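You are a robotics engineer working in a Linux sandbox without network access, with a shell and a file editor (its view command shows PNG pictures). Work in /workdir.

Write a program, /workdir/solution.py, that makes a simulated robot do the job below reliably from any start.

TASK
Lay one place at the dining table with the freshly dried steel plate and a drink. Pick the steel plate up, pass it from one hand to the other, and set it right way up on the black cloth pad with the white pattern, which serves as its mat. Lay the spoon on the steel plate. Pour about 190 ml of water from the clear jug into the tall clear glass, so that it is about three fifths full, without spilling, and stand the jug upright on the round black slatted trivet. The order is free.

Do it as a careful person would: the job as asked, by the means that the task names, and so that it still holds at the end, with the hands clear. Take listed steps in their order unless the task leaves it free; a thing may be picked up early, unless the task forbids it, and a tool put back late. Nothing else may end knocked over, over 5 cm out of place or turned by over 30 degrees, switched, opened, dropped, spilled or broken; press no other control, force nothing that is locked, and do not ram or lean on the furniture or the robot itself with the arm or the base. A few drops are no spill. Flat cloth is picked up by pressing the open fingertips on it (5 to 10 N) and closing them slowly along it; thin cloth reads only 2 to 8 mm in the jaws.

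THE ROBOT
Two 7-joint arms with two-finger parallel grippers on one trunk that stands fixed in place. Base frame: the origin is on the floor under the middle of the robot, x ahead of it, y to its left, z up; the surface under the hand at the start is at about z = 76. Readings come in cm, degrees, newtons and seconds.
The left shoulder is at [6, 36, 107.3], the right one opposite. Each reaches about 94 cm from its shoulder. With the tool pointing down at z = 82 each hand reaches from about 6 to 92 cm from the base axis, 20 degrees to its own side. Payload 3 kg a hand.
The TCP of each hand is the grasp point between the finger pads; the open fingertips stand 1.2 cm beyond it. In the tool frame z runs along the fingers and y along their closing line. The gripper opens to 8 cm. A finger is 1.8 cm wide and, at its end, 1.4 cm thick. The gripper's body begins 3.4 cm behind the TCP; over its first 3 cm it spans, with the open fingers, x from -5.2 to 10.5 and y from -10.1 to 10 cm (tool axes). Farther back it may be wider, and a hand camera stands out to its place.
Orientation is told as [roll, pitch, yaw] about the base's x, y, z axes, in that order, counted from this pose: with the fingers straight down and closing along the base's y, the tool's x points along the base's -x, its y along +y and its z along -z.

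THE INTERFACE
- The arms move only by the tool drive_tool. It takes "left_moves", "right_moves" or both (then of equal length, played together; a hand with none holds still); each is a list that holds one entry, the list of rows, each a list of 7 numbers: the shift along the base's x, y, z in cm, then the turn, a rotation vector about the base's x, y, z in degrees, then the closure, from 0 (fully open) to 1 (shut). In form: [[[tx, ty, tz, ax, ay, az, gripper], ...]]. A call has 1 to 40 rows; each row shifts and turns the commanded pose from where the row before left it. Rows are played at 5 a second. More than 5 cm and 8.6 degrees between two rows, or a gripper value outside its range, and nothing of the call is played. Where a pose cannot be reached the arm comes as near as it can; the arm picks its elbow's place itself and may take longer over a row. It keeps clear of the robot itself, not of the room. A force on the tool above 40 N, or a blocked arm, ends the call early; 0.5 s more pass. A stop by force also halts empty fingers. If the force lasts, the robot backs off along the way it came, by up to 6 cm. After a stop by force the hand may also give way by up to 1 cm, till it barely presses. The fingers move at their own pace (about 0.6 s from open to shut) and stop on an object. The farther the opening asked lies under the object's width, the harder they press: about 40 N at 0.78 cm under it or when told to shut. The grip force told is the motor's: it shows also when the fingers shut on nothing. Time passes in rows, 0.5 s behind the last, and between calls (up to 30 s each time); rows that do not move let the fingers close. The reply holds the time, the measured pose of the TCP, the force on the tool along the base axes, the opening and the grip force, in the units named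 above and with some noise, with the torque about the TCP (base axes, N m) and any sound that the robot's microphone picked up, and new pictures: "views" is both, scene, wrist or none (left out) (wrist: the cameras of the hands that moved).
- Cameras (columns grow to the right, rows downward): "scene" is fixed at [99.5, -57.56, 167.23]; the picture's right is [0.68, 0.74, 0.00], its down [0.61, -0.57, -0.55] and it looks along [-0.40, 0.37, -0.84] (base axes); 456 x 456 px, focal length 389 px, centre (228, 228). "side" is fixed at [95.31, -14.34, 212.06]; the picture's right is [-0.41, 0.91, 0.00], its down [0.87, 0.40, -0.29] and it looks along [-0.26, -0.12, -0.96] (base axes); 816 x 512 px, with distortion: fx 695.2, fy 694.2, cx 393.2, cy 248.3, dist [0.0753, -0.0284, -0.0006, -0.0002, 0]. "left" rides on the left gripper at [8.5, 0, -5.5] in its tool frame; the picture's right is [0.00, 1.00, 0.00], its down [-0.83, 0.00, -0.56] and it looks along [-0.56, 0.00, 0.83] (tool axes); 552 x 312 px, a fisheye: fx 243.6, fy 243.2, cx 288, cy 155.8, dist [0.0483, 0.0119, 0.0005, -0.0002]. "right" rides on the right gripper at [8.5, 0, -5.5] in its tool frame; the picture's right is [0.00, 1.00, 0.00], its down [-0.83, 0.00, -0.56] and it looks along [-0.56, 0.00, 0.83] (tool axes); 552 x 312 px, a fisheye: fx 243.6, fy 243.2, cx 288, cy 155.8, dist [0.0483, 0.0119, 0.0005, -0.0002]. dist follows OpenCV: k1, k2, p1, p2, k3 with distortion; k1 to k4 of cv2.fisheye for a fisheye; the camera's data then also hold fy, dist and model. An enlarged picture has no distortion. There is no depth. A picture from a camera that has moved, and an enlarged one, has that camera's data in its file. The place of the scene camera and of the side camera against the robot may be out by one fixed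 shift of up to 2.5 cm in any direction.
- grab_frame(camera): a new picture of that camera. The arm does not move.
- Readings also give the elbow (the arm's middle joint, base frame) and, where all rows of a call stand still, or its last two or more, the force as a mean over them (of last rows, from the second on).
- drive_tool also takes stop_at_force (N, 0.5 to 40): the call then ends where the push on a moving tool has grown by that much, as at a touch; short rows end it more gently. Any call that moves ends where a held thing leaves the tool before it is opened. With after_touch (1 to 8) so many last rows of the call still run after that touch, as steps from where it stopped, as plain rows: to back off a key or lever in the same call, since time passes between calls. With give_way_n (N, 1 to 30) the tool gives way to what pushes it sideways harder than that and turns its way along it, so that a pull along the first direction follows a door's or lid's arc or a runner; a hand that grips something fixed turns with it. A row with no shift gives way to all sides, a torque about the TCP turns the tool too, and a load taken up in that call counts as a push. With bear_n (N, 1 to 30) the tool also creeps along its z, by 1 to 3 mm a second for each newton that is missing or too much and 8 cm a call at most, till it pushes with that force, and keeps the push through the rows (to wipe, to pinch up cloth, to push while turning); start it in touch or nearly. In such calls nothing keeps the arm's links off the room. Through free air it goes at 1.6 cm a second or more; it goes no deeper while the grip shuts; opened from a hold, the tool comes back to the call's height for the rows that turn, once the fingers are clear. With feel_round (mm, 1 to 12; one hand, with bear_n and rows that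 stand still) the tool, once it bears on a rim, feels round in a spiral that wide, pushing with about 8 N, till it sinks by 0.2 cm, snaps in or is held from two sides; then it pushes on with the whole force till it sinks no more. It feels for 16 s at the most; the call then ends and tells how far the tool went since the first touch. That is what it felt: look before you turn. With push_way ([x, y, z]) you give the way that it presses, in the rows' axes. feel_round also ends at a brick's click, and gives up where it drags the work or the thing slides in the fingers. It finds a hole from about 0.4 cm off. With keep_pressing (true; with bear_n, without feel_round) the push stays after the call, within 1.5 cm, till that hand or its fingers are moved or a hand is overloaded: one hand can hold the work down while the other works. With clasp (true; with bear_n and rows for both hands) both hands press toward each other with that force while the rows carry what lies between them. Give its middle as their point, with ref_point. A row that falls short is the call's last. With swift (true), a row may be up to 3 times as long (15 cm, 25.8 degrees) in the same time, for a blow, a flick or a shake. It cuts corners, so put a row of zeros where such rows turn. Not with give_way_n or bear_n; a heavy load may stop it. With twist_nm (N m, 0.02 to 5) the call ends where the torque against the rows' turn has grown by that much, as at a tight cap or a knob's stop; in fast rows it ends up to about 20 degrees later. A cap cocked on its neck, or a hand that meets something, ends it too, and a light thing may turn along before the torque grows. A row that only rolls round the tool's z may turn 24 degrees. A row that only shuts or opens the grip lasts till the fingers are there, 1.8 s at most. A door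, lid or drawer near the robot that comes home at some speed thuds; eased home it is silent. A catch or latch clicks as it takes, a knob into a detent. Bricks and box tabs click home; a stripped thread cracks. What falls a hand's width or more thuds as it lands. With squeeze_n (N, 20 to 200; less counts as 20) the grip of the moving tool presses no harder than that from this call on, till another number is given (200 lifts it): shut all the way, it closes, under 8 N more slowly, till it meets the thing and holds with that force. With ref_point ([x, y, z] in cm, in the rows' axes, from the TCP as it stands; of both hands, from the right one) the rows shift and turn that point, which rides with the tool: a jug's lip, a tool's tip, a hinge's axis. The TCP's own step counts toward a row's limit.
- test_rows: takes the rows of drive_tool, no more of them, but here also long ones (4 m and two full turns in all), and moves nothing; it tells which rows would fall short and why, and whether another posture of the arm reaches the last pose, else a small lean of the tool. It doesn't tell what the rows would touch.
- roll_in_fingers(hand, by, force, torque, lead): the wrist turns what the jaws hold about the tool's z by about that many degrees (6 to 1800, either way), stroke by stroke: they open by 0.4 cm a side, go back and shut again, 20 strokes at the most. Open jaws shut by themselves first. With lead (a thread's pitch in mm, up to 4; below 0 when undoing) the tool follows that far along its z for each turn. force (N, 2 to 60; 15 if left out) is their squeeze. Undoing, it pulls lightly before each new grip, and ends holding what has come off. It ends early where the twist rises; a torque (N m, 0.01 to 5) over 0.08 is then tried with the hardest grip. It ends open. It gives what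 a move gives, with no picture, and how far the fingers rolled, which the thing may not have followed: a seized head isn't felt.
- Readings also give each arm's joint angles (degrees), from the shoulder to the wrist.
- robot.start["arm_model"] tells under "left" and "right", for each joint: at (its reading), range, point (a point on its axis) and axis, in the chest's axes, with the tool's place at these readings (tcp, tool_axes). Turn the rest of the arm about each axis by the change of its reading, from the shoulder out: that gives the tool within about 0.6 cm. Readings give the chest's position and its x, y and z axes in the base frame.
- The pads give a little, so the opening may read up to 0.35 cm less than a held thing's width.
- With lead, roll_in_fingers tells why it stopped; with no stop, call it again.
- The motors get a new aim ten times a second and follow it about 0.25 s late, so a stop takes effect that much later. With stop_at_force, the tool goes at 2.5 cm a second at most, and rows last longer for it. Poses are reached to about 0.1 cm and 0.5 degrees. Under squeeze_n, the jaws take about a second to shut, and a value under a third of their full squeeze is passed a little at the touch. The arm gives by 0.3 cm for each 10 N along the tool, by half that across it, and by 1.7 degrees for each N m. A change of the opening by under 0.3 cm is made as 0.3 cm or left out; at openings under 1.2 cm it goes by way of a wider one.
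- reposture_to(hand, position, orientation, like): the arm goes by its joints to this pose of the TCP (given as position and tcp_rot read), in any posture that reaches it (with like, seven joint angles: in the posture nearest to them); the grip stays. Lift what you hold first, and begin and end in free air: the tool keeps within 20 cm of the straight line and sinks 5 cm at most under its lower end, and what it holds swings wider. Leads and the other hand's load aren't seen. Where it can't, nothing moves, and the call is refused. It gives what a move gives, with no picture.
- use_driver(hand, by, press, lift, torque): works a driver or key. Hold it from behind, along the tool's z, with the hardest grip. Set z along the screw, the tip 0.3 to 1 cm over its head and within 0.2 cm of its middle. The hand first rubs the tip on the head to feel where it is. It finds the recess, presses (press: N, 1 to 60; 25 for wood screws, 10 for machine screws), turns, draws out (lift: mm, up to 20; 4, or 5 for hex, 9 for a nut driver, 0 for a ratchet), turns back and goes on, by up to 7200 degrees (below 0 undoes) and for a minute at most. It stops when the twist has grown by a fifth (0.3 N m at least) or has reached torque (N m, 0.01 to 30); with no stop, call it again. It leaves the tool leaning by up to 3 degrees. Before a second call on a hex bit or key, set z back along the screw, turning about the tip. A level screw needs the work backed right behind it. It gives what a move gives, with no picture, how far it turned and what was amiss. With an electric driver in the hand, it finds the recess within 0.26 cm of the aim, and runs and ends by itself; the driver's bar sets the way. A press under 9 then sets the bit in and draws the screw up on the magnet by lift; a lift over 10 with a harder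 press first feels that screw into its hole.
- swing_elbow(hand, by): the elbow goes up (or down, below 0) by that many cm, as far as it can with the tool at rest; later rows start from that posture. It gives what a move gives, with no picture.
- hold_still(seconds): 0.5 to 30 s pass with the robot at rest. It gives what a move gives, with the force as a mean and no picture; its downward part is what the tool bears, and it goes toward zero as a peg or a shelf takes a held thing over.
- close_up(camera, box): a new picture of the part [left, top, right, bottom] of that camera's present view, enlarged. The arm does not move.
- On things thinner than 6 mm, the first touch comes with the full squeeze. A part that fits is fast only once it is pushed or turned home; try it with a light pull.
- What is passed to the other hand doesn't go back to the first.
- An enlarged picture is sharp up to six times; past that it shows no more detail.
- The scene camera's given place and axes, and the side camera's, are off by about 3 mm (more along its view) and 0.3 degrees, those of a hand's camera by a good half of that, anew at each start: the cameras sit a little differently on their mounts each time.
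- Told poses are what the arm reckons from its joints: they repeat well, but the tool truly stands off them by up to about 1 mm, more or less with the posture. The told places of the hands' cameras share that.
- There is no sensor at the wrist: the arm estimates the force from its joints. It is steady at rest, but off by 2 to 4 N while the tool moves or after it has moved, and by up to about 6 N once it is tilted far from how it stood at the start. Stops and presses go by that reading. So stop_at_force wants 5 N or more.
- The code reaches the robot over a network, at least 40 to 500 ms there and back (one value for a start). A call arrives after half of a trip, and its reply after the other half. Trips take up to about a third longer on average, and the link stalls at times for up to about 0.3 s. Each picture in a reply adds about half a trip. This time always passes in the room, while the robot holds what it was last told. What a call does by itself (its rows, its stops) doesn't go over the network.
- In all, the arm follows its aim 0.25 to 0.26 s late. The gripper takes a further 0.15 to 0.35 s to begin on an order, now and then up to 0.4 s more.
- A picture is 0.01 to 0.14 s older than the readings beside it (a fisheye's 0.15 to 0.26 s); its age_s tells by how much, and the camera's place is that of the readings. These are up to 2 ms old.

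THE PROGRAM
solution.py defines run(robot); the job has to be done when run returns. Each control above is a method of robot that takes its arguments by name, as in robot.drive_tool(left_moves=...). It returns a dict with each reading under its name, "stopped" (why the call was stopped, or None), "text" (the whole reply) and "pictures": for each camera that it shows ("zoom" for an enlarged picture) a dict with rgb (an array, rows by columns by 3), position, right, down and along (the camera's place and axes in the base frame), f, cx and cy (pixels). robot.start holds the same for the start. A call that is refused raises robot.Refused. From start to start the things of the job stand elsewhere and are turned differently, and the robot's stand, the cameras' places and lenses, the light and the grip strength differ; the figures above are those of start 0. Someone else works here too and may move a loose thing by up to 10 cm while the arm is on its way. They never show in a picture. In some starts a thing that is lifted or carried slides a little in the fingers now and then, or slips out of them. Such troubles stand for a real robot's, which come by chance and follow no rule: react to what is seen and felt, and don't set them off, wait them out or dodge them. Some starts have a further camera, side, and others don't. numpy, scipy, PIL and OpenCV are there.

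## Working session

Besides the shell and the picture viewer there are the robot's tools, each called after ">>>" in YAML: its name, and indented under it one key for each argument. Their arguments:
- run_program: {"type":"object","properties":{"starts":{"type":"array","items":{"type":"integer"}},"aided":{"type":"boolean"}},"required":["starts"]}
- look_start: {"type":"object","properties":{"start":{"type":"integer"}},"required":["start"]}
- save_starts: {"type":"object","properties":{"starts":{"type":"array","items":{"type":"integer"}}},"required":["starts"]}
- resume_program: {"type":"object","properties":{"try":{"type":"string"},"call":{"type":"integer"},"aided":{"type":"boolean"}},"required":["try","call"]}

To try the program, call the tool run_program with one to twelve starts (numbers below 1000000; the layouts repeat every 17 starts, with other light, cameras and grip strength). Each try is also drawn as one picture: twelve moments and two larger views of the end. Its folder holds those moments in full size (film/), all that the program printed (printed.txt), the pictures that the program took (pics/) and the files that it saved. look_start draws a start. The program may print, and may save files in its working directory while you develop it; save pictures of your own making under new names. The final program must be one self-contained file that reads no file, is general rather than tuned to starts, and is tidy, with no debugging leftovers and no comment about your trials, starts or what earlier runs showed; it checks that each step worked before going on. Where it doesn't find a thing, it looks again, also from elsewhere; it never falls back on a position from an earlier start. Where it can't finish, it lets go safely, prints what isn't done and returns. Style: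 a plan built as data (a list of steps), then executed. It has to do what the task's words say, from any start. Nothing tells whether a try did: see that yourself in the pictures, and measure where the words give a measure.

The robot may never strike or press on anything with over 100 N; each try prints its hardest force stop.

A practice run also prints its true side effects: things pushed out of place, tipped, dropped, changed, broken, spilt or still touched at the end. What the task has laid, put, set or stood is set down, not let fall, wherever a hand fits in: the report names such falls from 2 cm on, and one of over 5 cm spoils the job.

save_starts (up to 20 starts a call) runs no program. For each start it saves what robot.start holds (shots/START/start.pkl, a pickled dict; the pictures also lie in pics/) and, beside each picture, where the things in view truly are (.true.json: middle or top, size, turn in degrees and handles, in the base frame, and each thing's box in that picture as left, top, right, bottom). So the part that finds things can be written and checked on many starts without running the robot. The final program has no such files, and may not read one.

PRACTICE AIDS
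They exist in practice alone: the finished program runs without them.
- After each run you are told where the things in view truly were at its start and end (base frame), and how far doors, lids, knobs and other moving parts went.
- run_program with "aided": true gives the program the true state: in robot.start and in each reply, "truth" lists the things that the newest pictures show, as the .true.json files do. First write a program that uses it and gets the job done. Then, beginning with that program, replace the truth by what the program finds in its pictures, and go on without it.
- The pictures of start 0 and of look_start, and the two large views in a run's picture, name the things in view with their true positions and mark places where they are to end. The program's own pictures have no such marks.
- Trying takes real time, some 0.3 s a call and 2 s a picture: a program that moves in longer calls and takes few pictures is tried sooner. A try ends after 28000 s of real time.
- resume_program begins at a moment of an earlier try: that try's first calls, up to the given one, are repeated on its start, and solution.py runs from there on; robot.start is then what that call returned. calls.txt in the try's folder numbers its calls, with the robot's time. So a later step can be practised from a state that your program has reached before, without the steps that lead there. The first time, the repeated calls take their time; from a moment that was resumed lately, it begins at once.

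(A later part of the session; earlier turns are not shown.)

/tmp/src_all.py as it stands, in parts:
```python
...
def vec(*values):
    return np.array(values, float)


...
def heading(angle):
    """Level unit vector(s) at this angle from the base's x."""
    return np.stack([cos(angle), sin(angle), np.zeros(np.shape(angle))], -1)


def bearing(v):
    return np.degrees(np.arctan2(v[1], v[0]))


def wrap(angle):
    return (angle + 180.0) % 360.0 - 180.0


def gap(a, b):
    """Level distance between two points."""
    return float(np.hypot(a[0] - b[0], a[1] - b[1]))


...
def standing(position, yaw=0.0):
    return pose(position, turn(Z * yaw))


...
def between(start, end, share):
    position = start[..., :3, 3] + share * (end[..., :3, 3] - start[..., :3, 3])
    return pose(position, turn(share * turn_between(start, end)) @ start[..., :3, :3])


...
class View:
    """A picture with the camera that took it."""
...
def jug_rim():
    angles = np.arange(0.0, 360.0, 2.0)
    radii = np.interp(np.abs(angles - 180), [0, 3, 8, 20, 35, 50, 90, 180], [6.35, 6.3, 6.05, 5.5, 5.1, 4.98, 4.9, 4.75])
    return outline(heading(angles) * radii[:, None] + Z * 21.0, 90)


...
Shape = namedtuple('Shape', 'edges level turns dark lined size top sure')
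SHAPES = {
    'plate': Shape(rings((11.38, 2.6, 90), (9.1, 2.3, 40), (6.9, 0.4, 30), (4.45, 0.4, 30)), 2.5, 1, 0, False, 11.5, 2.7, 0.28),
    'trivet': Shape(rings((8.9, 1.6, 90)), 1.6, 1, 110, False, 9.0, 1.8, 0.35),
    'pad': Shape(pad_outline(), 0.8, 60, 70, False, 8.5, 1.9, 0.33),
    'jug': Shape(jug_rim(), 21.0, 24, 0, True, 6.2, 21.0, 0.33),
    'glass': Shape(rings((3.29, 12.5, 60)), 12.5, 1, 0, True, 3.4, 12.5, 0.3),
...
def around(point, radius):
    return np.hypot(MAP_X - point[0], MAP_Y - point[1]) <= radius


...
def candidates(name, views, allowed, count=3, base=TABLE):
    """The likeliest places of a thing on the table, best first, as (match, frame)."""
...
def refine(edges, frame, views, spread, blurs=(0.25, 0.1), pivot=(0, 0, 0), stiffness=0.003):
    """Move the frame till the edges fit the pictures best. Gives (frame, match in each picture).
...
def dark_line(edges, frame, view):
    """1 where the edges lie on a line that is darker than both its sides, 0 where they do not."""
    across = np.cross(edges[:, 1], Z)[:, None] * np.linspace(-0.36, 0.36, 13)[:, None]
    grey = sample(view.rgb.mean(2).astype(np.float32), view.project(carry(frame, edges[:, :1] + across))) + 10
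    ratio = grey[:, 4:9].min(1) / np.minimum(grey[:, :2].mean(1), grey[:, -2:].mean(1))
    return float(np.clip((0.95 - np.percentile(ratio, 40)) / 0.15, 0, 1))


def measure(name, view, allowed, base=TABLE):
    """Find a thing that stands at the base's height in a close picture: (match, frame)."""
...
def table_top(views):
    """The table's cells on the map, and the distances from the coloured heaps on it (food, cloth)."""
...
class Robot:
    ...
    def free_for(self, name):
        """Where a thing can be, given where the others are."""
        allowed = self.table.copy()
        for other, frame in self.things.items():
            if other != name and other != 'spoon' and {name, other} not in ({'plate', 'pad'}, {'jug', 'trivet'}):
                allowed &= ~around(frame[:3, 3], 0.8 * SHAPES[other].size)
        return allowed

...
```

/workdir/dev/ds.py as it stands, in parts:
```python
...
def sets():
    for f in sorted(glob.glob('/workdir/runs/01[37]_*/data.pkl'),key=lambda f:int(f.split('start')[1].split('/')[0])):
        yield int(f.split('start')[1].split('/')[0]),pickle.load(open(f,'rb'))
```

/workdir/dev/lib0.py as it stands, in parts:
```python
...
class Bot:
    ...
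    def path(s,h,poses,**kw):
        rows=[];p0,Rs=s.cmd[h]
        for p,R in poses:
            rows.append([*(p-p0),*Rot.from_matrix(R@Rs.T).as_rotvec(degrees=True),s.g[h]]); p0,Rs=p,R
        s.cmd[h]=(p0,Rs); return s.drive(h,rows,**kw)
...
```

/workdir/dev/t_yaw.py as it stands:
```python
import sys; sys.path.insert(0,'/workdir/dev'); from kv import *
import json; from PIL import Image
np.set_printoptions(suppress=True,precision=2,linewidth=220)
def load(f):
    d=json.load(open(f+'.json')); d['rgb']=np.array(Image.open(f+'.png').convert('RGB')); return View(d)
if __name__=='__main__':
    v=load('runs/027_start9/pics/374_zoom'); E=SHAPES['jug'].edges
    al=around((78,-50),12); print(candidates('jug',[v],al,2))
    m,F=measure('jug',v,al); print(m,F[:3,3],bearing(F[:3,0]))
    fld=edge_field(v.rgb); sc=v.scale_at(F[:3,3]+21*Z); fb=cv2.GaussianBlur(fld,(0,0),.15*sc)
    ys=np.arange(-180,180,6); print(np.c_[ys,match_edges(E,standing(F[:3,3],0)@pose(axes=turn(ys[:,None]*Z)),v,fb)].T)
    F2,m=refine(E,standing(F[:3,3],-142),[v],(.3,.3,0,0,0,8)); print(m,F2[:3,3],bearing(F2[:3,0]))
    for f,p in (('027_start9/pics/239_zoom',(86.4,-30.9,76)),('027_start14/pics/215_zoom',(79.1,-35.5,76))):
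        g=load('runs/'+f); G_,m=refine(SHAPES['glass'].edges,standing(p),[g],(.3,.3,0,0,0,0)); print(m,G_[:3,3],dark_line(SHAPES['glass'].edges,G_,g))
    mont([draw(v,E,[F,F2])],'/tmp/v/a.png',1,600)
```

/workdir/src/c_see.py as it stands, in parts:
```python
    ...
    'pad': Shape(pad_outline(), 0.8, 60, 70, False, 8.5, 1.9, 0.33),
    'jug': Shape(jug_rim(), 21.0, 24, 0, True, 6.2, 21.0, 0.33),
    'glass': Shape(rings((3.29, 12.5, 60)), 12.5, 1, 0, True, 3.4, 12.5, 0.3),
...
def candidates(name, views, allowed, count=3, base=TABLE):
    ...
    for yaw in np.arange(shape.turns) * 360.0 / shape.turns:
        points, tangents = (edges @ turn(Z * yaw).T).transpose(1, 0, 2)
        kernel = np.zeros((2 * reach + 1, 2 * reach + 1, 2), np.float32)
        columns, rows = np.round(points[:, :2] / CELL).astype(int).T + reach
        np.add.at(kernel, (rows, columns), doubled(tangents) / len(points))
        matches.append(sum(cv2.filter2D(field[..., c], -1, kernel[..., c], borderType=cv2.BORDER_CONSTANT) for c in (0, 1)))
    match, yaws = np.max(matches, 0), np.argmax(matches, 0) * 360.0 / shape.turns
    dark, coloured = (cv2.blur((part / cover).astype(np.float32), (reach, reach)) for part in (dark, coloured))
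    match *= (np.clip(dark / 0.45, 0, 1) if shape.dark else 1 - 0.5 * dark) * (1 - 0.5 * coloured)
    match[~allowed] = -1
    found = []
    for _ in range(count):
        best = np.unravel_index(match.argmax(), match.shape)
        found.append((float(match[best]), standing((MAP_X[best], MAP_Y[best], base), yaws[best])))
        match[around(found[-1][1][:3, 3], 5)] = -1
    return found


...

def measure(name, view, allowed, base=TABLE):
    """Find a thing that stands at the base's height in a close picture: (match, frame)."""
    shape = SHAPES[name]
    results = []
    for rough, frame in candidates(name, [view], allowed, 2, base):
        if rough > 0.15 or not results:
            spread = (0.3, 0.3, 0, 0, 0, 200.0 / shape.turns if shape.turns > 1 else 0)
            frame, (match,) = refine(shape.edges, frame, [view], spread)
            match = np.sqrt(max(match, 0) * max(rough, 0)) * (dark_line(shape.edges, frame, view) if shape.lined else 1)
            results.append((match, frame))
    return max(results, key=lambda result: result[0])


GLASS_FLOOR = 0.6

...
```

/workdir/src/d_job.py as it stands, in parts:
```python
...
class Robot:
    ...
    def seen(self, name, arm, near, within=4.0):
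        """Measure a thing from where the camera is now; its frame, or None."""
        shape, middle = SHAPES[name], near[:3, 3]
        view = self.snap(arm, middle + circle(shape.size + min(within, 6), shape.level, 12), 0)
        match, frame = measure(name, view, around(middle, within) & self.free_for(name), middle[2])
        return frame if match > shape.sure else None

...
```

```bash
cd /workdir && python - <<'EOF'
import sys; sys.path.insert(0,'/workdir/dev'); from ed import *
sub(c,"Shape(jug_rim(), 21.0, 24,","Shape(jug_rim(), 21.0, 60,")
sub(c,"    match *= (np.clip(dark / 0.45, 0, 1) if shape.dark else 1 - 0.5 * dark) * (1 - 0.5 * coloured)\n","""    if len(views) > 1 or not shape.lined:      # in a single view, anything may lie behind a clear thing's rim
        match *= (np.clip(dark / 0.45, 0, 1) if shape.dark else 1 - 0.5 * dark) * (1 - 0.5 * coloured)
""")
EOF
cat > dev/t_see2.py <<'EOF'
import sys,time; sys.path.insert(0,'dev'); from t_see import *
from t_yaw import load
for f,nm,p in (('027_start9/pics/239_zoom','glass',(86.4,-30.9)),('027_start14/pics/215_zoom','glass',(79.1,-35.5)),('027_start9/pics/374_zoom','jug',(78,-50))):
    m,F=measure(nm,load('runs/'+f),around(p,12)); print(m,F[:3,3],bearing(F[:3,0]))
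for n,d in sets():
    if n%2!=int(sys.argv[1]): continue
    T=d[-1][2]; s='%2d '%n; views=[View(p) for t,p,_,_ in d if t.startswith('survey_')]; top,cl=table_top(views)
    for name in ('jug','glass'):
      P,yaw=tf(T,name); fal=(0,''); c=candidates(name,views,top,2); s+='S %.2f/%.2f e%.1f '%(c[0][0],c[1][0],gap(c[0][1][:3,3],P))
      for t,p,_,_ in d:
        if t=='look_'+N[name]:
            t0=time.time(); m,f=measure(name,View(p),around(P,12)); s+='%s %.2f %+.1f%+.1f%s %.1fs '%(name[:3],m,*(f[:2,3]-P[:2]),' y%.1f'%wrap(bearing(f[:3,0])-yaw) if name=='jug' else '',time.time()-t0)
        if t.startswith('look_'): fal=max(fal,(measure(name,View(p),top&~around(P,3))[0],t))
      s+='false %.2f %s| '%fal
    print(s,flush=True)
EOF
export OMP_NUM_THREADS=1; (python dev/t_see2.py 0 > /tmp/a0 & python dev/t_see2.py 1 > /tmp/a1; wait); cat /tmp/a0 /tmp/a1
```

```text
0.40144354445270386 [ 86.32 -31.24  76.  ] 0.0
0.391765453556407 [ 78.86 -35.59  76.  ] 0.0
0.48964657180711557 [ 77.99 -50.03  76.  ] -91.01481540715112
 0 S 0.43/0.32 e0.3 jug 0.54 -0.2-0.1 y0.4 1.1s false 0.00 look_water jug| S 0.54/0.25 e0.3 gla 0.62 -0.1-0.3 0.2s false 0.33 look_steel plate| 
 2 S 0.59/0.34 e0.4 jug 0.61 -0.0+0.1 y0.3 1.1s false 0.00 look_water jug| S 0.45/0.20 e0.3 gla 0.60 -0.1+0.1 0.1s false 0.35 look_steel plate| 
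 4 S 0.58/0.32 e0.2 jug 0.60 -0.1-0.1 y4.2 1.1s false 0.00 look_water jug| S 0.61/0.21 e0.4 gla 0.59 -0.1+0.0 0.2s false 0.46 look_steel plate| 
 6 S 0.58/0.34 e0.3 jug 0.49 -0.1+0.1 y-32.9 1.1s false 0.00 look_water jug| S 0.55/0.23 e0.4 gla 0.62 -0.0-0.0 0.2s false 0.34 look_steel plate| 
 8 S 0.60/0.31 e0.2 jug 0.63 +0.1+0.2 y-1.5 1.1s false 0.00 look_water jug| S 0.54/0.26 e0.5 gla 0.59 -0.0+0.1 0.2s false 0.15 look_steel plate| 
10 S 0.40/0.34 e0.4 jug 0.52 +0.2-0.3 y0.1 1.2s false 0.00 look_water jug| S 0.60/0.21 e0.4 gla 0.58 +0.1-0.2 0.2s false 0.41 look_steel plate| 
12 S 0.49/0.35 e0.5 jug 0.59 -0.2+0.1 y-2.6 1.2s false 0.00 look_water jug| S 0.57/0.26 e0.3 gla 0.60 -0.1-0.0 0.2s false 0.41 look_steel plate| 
14 S 0.51/0.34 e0.3 jug 0.55 -0.3+0.0 y-1.8 1.1s false 0.00 look_water jug| S 0.46/0.20 e0.4 gla 0.59 -0.1-0.1 0.2s false 0.41 look_steel plate| 
16 S 0.39/0.32 e0.6 jug 0.56 -0.2+0.1 y-0.1 1.1s false 0.00 look_water jug| S 0.39/0.28 e0.3 gla 0.61 -0.1-0.1 0.1s false 0.16 look_steel plate| 
0.40144354445270386 [ 86.32 -31.24  76.  ] 0.0
0.391765453556407 [ 78.86 -35.59  76.  ] 0.0
0.48964657180711557 [ 77.99 -50.03  76.  ] -91.01481540715112
 1 S 0.39/0.33 e0.5 jug 0.59 -0.4+0.2 y-0.7 1.1s false 0.00 look_water jug| S 0.60/0.21 e0.1 gla 0.61 -0.3-0.1 0.2s false 0.36 look_steel plate| 
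 3 S 0.53/0.36 e0.3 jug 0.64 -0.4-0.0 y-1.8 1.1s false 0.00 look_water jug| S 0.52/0.20 e0.4 gla 0.58 -0.2-0.2 0.2s false 0.29 look_steel plate| 
 5 S 0.50/0.32 e0.3 jug 0.59 +0.0+0.2 y-0.7 1.1s false 0.00 look_water jug| S 0.62/0.20 e0.3 gla 0.60 -0.1+0.1 0.2s false 0.33 look_steel plate| 
 7 S 0.52/0.35 e0.3 jug 0.57 -0.2-0.0 y-0.7 1.2s false 0.00 look_water jug| S 0.50/0.19 e0.3 gla 0.59 -0.1-0.0 0.2s false 0.45 look_steel plate| 
 9 S 0.44/0.35 e0.3 jug 0.58 -0.1+0.3 y-0.9 1.1s false 0.00 look_water jug| S 0.23/0.20 e15.2 gla 0.50 +0.0+0.2 0.2s false 0.45 look_steel plate| 
11 S 0.53/0.30 e0.3 jug 0.60 -0.2+0.0 y-1.1 1.2s false 0.00 look_water jug| S 0.56/0.25 e0.4 gla 0.60 -0.1-0.1 0.2s false 0.44 look_steel plate| 
13 S 0.46/0.33 e0.3 jug 0.55 -0.2+0.0 y0.7 1.2s false 0.00 look_water jug| S 0.55/0.30 e0.3 gla 0.61 -0.0-0.0 0.2s false 0.30 look_steel plate| 
15 S 0.47/0.34 e0.4 jug 0.58 -0.2-0.0 y-0.3 1.1s false 0.00 look_water jug| S 0.52/0.22 e0.5 gla 0.60 -0.1-0.2 0.2s false 0.39 look_steel plate| 
23 S 0.57/0.33 e0.5 jug 0.59 +0.2+0.0 y5.8 1.1s false 0.00 look_water jug| S 0.57/0.22 e0.4 gla 0.60 +0.1+0.3 0.2s false 0.34 look_steel plate| 
25 S 0.60/0.30 e0.4 jug 0.60 +0.0+0.2 y-0.5 1.1s false 0.00 look_water jug| S 0.55/0.23 e0.4 gla 0.60 +0.1+0.1 0.1s false 0.40 look_steel plate| 
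```

```bash
cd /workdir && python - <<'EOF'
import sys; sys.path.insert(0,'/workdir/dev'); from ed import *
sub(c,"Shape(jug_rim(), 21.0, 60,","Shape(jug_rim(), 21.0, 24,")
sub(c,"""    if len(views) > 1 or not shape.lined:      # in a single view, anything may lie behind a clear thing's rim
        match *=""","    match *=")
between(c,"def measure(","GLASS_FLOOR",'''def measure(name, view, near, allowed):
    """Find a thing in a close picture, at the height of the frame where it is expected: (match, frame)."""
    shape = SHAPES[name]
    starts = [start for n, start in enumerate(candidates(name, [view], allowed, 2, near[2, 3])) if n == 0 or start[0] > 0.15]
    if shape.lined:      # anything may show through a clear thing and spoil its rough match
        starts.append((shape.sure, near))
    spread = (0.3, 0.3, 0, 0, 0, 200.0 / shape.turns if shape.turns > 1 else 0)
    results = []
    for rough, start in starts:
        frame, (match,) = refine(shape.edges, start, [view], spread)
        results.append((np.sqrt(max(match, 0) * max(rough, 0)) * (dark_line(shape.edges, frame, view) if shape.lined else 1), frame))
    match, frame = max(results, key=lambda result: result[0])
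    if name == 'jug':    # only the small spout tells how it is turned
        fits = [refine(shape.edges, frame @ standing((0, 0, 0), yaw), [view], spread) for yaw in range(0, 360, 24)]
        frame = max(fits, key=lambda fit: fit[1])[0]
    return match, frame


''')
sub(d,"measure(name, view, around(middle, within) & self.free_for(name), middle[2])","measure(name, view, near, around(middle, within) & self.free_for(name))")
sub('dev/t_see2.py',"measure(nm,load('runs/'+f),around(p,12))","measure(nm,load('runs/'+f),standing((*p,76)),around(p,12))")
sub('dev/t_see2.py',"measure(name,View(p),around(P,12))","measure(name,View(p),standing(P+vec(.4,.3,0),yaw+40),around(P,12))")
sub('dev/t_see2.py',"        if t.startswith('look_'): fal=max(fal,(measure(name,View(p),top&~around(P,3))[0],t))","        if t.startswith('look_') and name=='glass': fal=max(fal,(measure(name,View(p),standing(P+5*heading(n*40)),top&~around(P,3))[0],t))")
EOF
export OMP_NUM_THREADS=1; (python dev/t_see2.py 0 > /tmp/a0 & python dev/t_see2.py 1 > /tmp/a1; wait); cat /tmp/a0 /tmp/a1
```

```text
0.38864147145832967 [ 86.32 -31.24  76.  ] 0.0
0.399863037286782 [ 78.86 -35.59  76.  ] 0.0
0.4906485028439494 [ 77.71 -49.82  76.  ] -142.17049149406554
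 0 S 0.43/0.32 e0.1 jug 0.54 -0.2-0.1 y-0.3 1.3s false 0.00 | S 0.54/0.25 e0.3 gla 0.62 -0.1-0.3 0.2s false 0.33 look_steel plate| 
 2 S 0.58/0.34 e0.5 jug 0.61 -0.0+0.1 y0.4 1.3s false 0.00 | S 0.45/0.20 e0.3 gla 0.60 -0.1+0.1 0.2s false 0.35 look_steel plate| 
 4 S 0.58/0.32 e0.2 jug 0.59 +0.2+0.0 y-0.9 1.3s false 0.00 | S 0.61/0.21 e0.4 gla 0.59 -0.1+0.0 0.2s false 0.46 look_steel plate| 
 6 S 0.57/0.34 e0.3 jug 0.56 -0.1+0.0 y-1.0 1.3s false 0.00 | S 0.55/0.23 e0.4 gla 0.62 -0.0-0.0 0.2s false 0.34 look_steel plate| 
 8 S 0.60/0.31 e0.2 jug 0.63 +0.1+0.2 y-1.0 1.3s false 0.00 | S 0.54/0.26 e0.5 gla 0.59 -0.0+0.1 0.2s false 0.15 look_steel plate| 
10 S 0.40/0.34 e0.4 jug 0.45 +0.2-0.3 y0.8 1.3s false 0.00 | S 0.60/0.21 e0.4 gla 0.58 +0.1-0.2 0.2s false 0.41 look_steel plate| 
12 S 0.49/0.35 e0.5 jug 0.59 -0.2+0.1 y-1.4 1.3s false 0.00 | S 0.57/0.26 e0.3 gla 0.60 -0.1-0.0 0.2s false 0.41 look_steel plate| 
14 S 0.51/0.34 e0.3 jug 0.55 -0.3+0.1 y-0.7 1.3s false 0.00 | S 0.46/0.20 e0.4 gla 0.59 -0.1-0.1 0.2s false 0.41 look_steel plate| 
16 S 0.39/0.31 e0.6 jug 0.56 -0.2+0.1 y-1.1 1.3s false 0.00 | S 0.39/0.28 e0.3 gla 0.61 -0.1-0.1 0.2s false 0.16 look_steel plate| 
0.38864147145832967 [ 86.32 -31.24  76.  ] 0.0
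0.399863037286782 [ 78.86 -35.59  76.  ] 0.0
0.4906485028439494 [ 77.71 -49.82  76.  ] -142.17049149406554
 1 S 0.37/0.33 e0.5 jug 0.59 -0.4+0.2 y-0.7 1.3s false 0.00 | S 0.60/0.21 e0.1 gla 0.61 -0.3-0.1 0.2s false 0.36 look_steel plate| 
 3 S 0.53/0.36 e0.3 jug 0.64 -0.4-0.0 y-2.2 1.3s false 0.00 | S 0.52/0.20 e0.4 gla 0.58 -0.2-0.2 0.2s false 0.29 look_steel plate| 
 5 S 0.50/0.31 e0.3 jug 0.59 +0.0+0.2 y-1.3 1.3s false 0.00 | S 0.62/0.20 e0.3 gla 0.60 -0.1+0.1 0.2s false 0.33 look_steel plate| 
 7 S 0.52/0.35 e0.3 jug 0.57 -0.2-0.0 y-0.7 1.3s false 0.00 | S 0.50/0.19 e0.3 gla 0.59 -0.1-0.0 0.2s false 0.45 look_steel plate| 
 9 S 0.44/0.34 e0.3 jug 0.58 -0.2+0.3 y-4.8 1.3s false 0.00 | S 0.23/0.20 e15.2 gla 0.50 +0.0+0.2 0.2s false 0.45 look_steel plate| 
11 S 0.52/0.30 e0.2 jug 0.60 -0.2+0.0 y-0.9 1.3s false 0.00 | S 0.56/0.25 e0.4 gla 0.60 -0.1-0.1 0.2s false 0.44 look_steel plate| 
13 S 0.46/0.33 e0.3 jug 0.54 -0.2+0.1 y-0.0 1.3s false 0.00 | S 0.55/0.30 e0.3 gla 0.61 -0.0-0.0 0.2s false 0.30 look_steel plate| 
15 S 0.46/0.34 e0.3 jug 0.58 -0.2-0.0 y-0.5 1.3s false 0.00 | S 0.52/0.22 e0.5 gla 0.60 -0.1-0.2 0.2s false 0.39 look_steel plate| 
23 S 0.56/0.33 e0.6 jug 0.58 +0.1+0.3 y-0.2 1.3s false 0.00 | S 0.57/0.22 e0.4 gla 0.60 +0.1+0.3 0.2s false 0.34 look_steel plate| 
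25 S 0.60/0.29 e0.4 jug 0.61 -0.0+0.2 y-5.8 1.4s false 0.00 | S 0.55/0.23 e0.4 gla 0.60 +0.1+0.1 0.2s false 0.40 look_steel plate| 
```

```bash
cd /workdir && for s in 11 12 13 14 15 16; do echo "### $s"; grep -E "water|TROUBLE" runs/027_start$s/log.txt | grep -v "None" | awk '{printf "%s@%s ",$3,$5}'; echo; sed -n '/== stand_jug/,$p' runs/027_start$s/log.txt | grep -v grip| cut -c1-130; done; sed -n '/== pick_spoon/,/== pick_jug/p' runs/027_start15/log.txt | cut -c1-160; grep "==" runs/027_start15/log.txt
```

```text
### 11
48@75.7/75 100@77.4/77 158@79.5/79 188@80.4/80 185@43.9/44 
[269] == stand_jug t 469.3 cpu 32
[273]  measure trivet 0.64 [85.5 -7.8 76. ] yaw 0 err [-0.1  0.2] yaw 0.0 true z 76.9 tilt 0
[287]  measure trivet 0.59 [85.7 -7.7 76. ] yaw 0 err [0.1 0.3] yaw 0.0 true z 76.9 tilt 0
[289]  lower 205 merit 10.3
[307]  measure jug 0.64 [85.6 -8.  77.8] yaw -156 err [-0.  0.] yaw -1.5 true z 88.3 tilt 0
[307] == inspect t 534.0 cpu 34
[311]  measure plate 0.47 [44.  -7.7 77.8] yaw 0 err [0. 0.] yaw 0.0 true z 79.2 tilt 0
[313]   refine [0.34] shift [ 0.1 -0.   0. ] turn [ 0.  -0.1 -0.3]
[313] end t 541.3 {'name': 'tall glass', 'centre': [65.2, -20.9, 82.3], 'size': [6.8, 6.6, 12.5], 'yaw': 51.0, 'tilt': 0, 'foot_to
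### 12
the@hand 44@75.6/75 107@77.6/77 162@79.5/79 180@80.0/80 198@80.6/80 197@44.2/44 
[294] == stand_jug t 459.1 cpu 36
[298]  measure trivet 0.68 [ 73.9 -10.8  76. ] yaw 0 err [-0.1  0.2] yaw 0.0 true z 76.9 tilt 0
[311]  measure trivet 0.63 [ 74.1 -10.8  76. ] yaw 0 err [0.1 0.2] yaw 0.0 true z 76.9 tilt 0
[313]  lower 215 merit 11.5
[333]  measure jug 0.56 [ 73.8 -10.8  77.8] yaw -146 err [-0.1  0.1] yaw -1.0 true z 88.3 tilt 0
[333] == inspect t 515.7 cpu 37
[337]  measure plate 0.49 [ 44.  -12.7  77.8] yaw 0 err [-0. -0.] yaw 0.0 true z 79.2 tilt 0
[339]   refine [0.36] shift [0.  0.  0.1] turn [ 0.  -0.5 -0.1]
[339] end t 522.7 {'name': 'tall glass', 'centre': [66.5, -29.3, 82.3], 'size': [6.8, 6.6, 12.5], 'yaw': -108.0, 'tilt': 0, 'foot_
### 13
7@73.3/74 70@75.8/76 132@77.7/78 175@79.3/80 187@79.3/80 187@44.1/45 
[270] == stand_jug t 421.0 cpu 35
[274]  measure trivet 0.64 [ 90.9 -14.2  76. ] yaw 0 err [0.1 0.1] yaw 0.0 true z 76.9 tilt 0
[289]  measure trivet 0.65 [ 90.9 -14.2  76. ] yaw 0 err [0.1 0.1] yaw 0.0 true z 76.9 tilt 0
[291]  lower 185 merit 6.6
[311]  measure jug 0.66 [ 90.7 -14.2  77.8] yaw 180 err [0.1 0. ] yaw -1.4 true z 88.3 tilt 0
[311] == inspect t 480.1 cpu 37
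[315]  measure plate 0.49 [ 49.  -12.8  77.8] yaw 0 err [-0.  -0.1] yaw 0.0 true z 79.2 tilt 0
[317]   refine [0.37] shift [-0.2 -0.1  0. ] turn [ 0.  -0.7 -0. ]
[317] end t 486.4 {'name': 'tall glass', 'centre': [67.7, -32.4, 82.3], 'size': [6.8, 6.6, 12.5], 'yaw': 93.0, 'tilt': 0, 'foot_to
### 14
the@was 56@75.9/76 113@77.6/78 166@79.4/79 187@79.9/80 185@44.0/44 
[299] == stand_jug t 448.0 cpu 33
[303]  measure trivet 0.66 [ 90.1 -17.2  76. ] yaw 0 err [-0.  -0.1] yaw 0.0 true z 76.9 tilt 0
[317]  measure trivet 0.65 [ 90.1 -17.2  76. ] yaw 0 err [-0.  -0.1] yaw 0.0 true z 76.9 tilt 0
[319]  lower 145 merit 11.2
[339]  measure jug 0.65 [ 89.8 -16.9  77.8] yaw 144 err [-0.2 -0.2] yaw 2.7 true z 88.3 tilt 0
[339] == inspect t 505.2 cpu 34
[343]  measure plate 0.50 [ 43.8 -18.   77.8] yaw 0 err [-0.1 -0.1] yaw 0.0 true z 79.2 tilt 0
[345]   refine [0.36] shift [ 0.  -0.2  0. ] turn [ 0.  -0.1 -0.2]
[345] end t 511.5 {'name': 'tall glass', 'centre': [79.1, -35.7, 82.3], 'size': [6.8, 6.6, 12.5], 'yaw': -74.0, 'tilt': 0, 'foot_t
### 15
the@hand 0.0@70.4/71 0.0@73.1/74 59@75.5/76 127@77.6/78 166@78.8/79 181@79.2/80 191@79.6/80 189@43.8/44 
[302] == stand_jug t 561.8 cpu 40
[306]  measure trivet 0.63 [ 74.1 -21.3  76. ] yaw 0 err [ 0.1 -0.3] yaw 0.0 true z 76.9 tilt 0
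[318]  measure trivet 0.62 [ 74.1 -21.4  76. ] yaw 0 err [ 0.1 -0.4] yaw 0.0 true z 76.9 tilt 0
[320]  lower (216, 260) merit 8.5
[336]  measure jug 0.58 [ 73.6 -23.2  77.8] yaw -147 err [-0.  -0.1] yaw -0.1 true z 88.3 tilt 0
[336] == inspect t 623.7 cpu 42
[340]  measure plate 0.42 [ 43.6 -23.2  77.8] yaw 0 err [-0.  -0.2] yaw 0.0 true z 79.2 tilt 1
[342]   refine [0.35] shift [-0.3 -0.2  0. ] turn [-0.  -0.1 -0.2]
[342] end t 632.2 {'name': 'tall glass', 'centre': [58.3, -29.0, 82.3], 'size': [6.8, 6.6, 12.5], 'yaw': 153.0, 'tilt': 0, 'foot_t
### 16
the@missed 43@75.6/76 112@77.8/78 164@79.6/80 184@80.1/80 185@44.3/44 
[292] == stand_jug t 444.9 cpu 34
[296]  measure trivet 0.62 [ 78.9 -11.2  76. ] yaw 0 err [-0.1 -0.2] yaw 0.0 true z 76.9 tilt 0
[308]  measure trivet 0.59 [ 78.8 -11.1  76. ] yaw 0 err [-0.2 -0.1] yaw 0.0 true z 76.9 tilt 0
[310]  lower 215 merit 11.4
[326]  measure jug 0.62 [ 79.  -11.1  77.8] yaw -146 err [-0.2 -0. ] yaw -0.6 true z 88.3 tilt 0
[326] == inspect t 497.8 cpu 36
[330]  measure plate 0.48 [ 48.7 -13.   77.8] yaw 0 err [-0.2 -0. ] yaw 0.0 true z 79.2 tilt 1
[332]   refine [0.35] shift [-0.3 -0.  -0. ] turn [-0.   0.2  0.1]
[332] end t 504.0 {'name': 'tall glass', 'centre': [93.8, -20.7, 82.3], 'size': [6.8, 6.6, 12.5], 'yaw': -113.0, 'tilt': 0, 'foot_
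[99] == pick_spoon t 178.7 cpu 19
[103]  measure spoon 0.41 [65.  -7.4 76. ] yaw -90 err [-0.  -0.4] yaw -0.0 true z 76.8 tilt 0
[104]   grip right 0.6 w 3.23 F 0.0 [-0.8  1.6  1.1] z 111.8
[107]  way the spoon right (1, 300) merit 10.9 of 18 [ -8.  25.  40.  94. -17.  68. -54.]
[110]  measure spoon 0.41 [65.1 -7.3 76. ] yaw -90 err [ 0.1 -0.3] yaw 0.2 true z 76.8 tilt 0
[113]   grip right 1 w 0.71 F 35.8 [-0.6  0.6  2.6] z 77.3
[114]   held spoon right err(tool) [0.2 0.1 0. ] w 0.71 tilt 0/0 yaw -90/-91.0
[115]   held spoon right err(tool) [  4.9  -1.6 -10.2] w 0.0 tilt 0/0 yaw -90/-73.0
[115]   text drive_tool ['stopped in row 4 (right hand): the held thing left the tool; the commanded pose is now the measured one']
[115] TROUBLE the right hand was stopped: stopped in row 4 (right hand): the held thing left the tool; the commanded pose is now the measured one
[117]   grip right 0.65 w 2.79 F 0.0 [-1.1  1.1  0.9] z 87.5
[120]   grip right 0 w 7.99 F 0.0 [-1.5  0.6  1.2] z 108.0
[120] == pick_spoon t 218.2 cpu 23
[124]  measure spoon 0.46 [63.4 -2.7 76. ] yaw -73 err [-0.  -0.4] yaw 0.4 true z 76.8 tilt 0
[128]  measure spoon 0.45 [63.4 -2.7 76. ] yaw -73 err [-0.  -0.4] yaw 0.1 true z 76.8 tilt 0
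[129]   grip right 0.6 w 3.2 F 0.0 [-0.2  1.2  1.3] z 111.8
[132]  way the spoon right (1, 30) merit 10.1 of 24 [ 33.  21.  -3.  92.   1.  67. -77.]
[135]  measure spoon 0.40 [63.5 -2.6 76. ] yaw -73 err [ 0.1 -0.3] yaw 0.1 true z 76.8 tilt 0
[138]   grip right 1 w 0.71 F 35.8 [-0.1 -0.3  1.2] z 77.3
[139]   held spoon right err(tool) [ 0.3 -0.  -0.1] w 0.71 tilt 0/1 yaw -73/-73.0
[140] == lay_spoon t 255.2 cpu 29
[144]  measure plate 0.60 [ 43.5 -23.2  77.8] yaw 0 err [-0.1 -0.2] yaw 0.0 true z 79.2 tilt 1
[149]   text drive_tool ["stopped in row 13 (right hand): the force on the tool changed by as much as was asked; the commanded pose now lies on the row's line, 
[150]   grip right 0.65 w 2.79 F 0.1 [-0.5  1.   1.1] z 80.3
[153]   grip right 0 w 7.96 F 0.1 [0.6 2.3 2.2] z 108.0
[155]   refine [0.35] shift [0.  0.1 0. ] turn [-0.  -0.4 -0.4]
[155] == pick_jug t 287.4 cpu 29
[0] == find_things t 0.0 cpu 0
[36] == pick_plate t 56.2 cpu 9
[56] == pass_plate t 92.8 cpu 11
[74] == set_plate t 133.6 cpu 15
[99] == pick_spoon t 178.7 cpu 19
[120] == pick_spoon t 218.2 cpu 23
[140] == lay_spoon t 255.2 cpu 29
[155] == pick_jug t 287.4 cpu 29
[202] == pour t 401.5 cpu 37
[302] == stand_jug t 561.8 cpu 40
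[336] == inspect t 623.7 cpu 42
```

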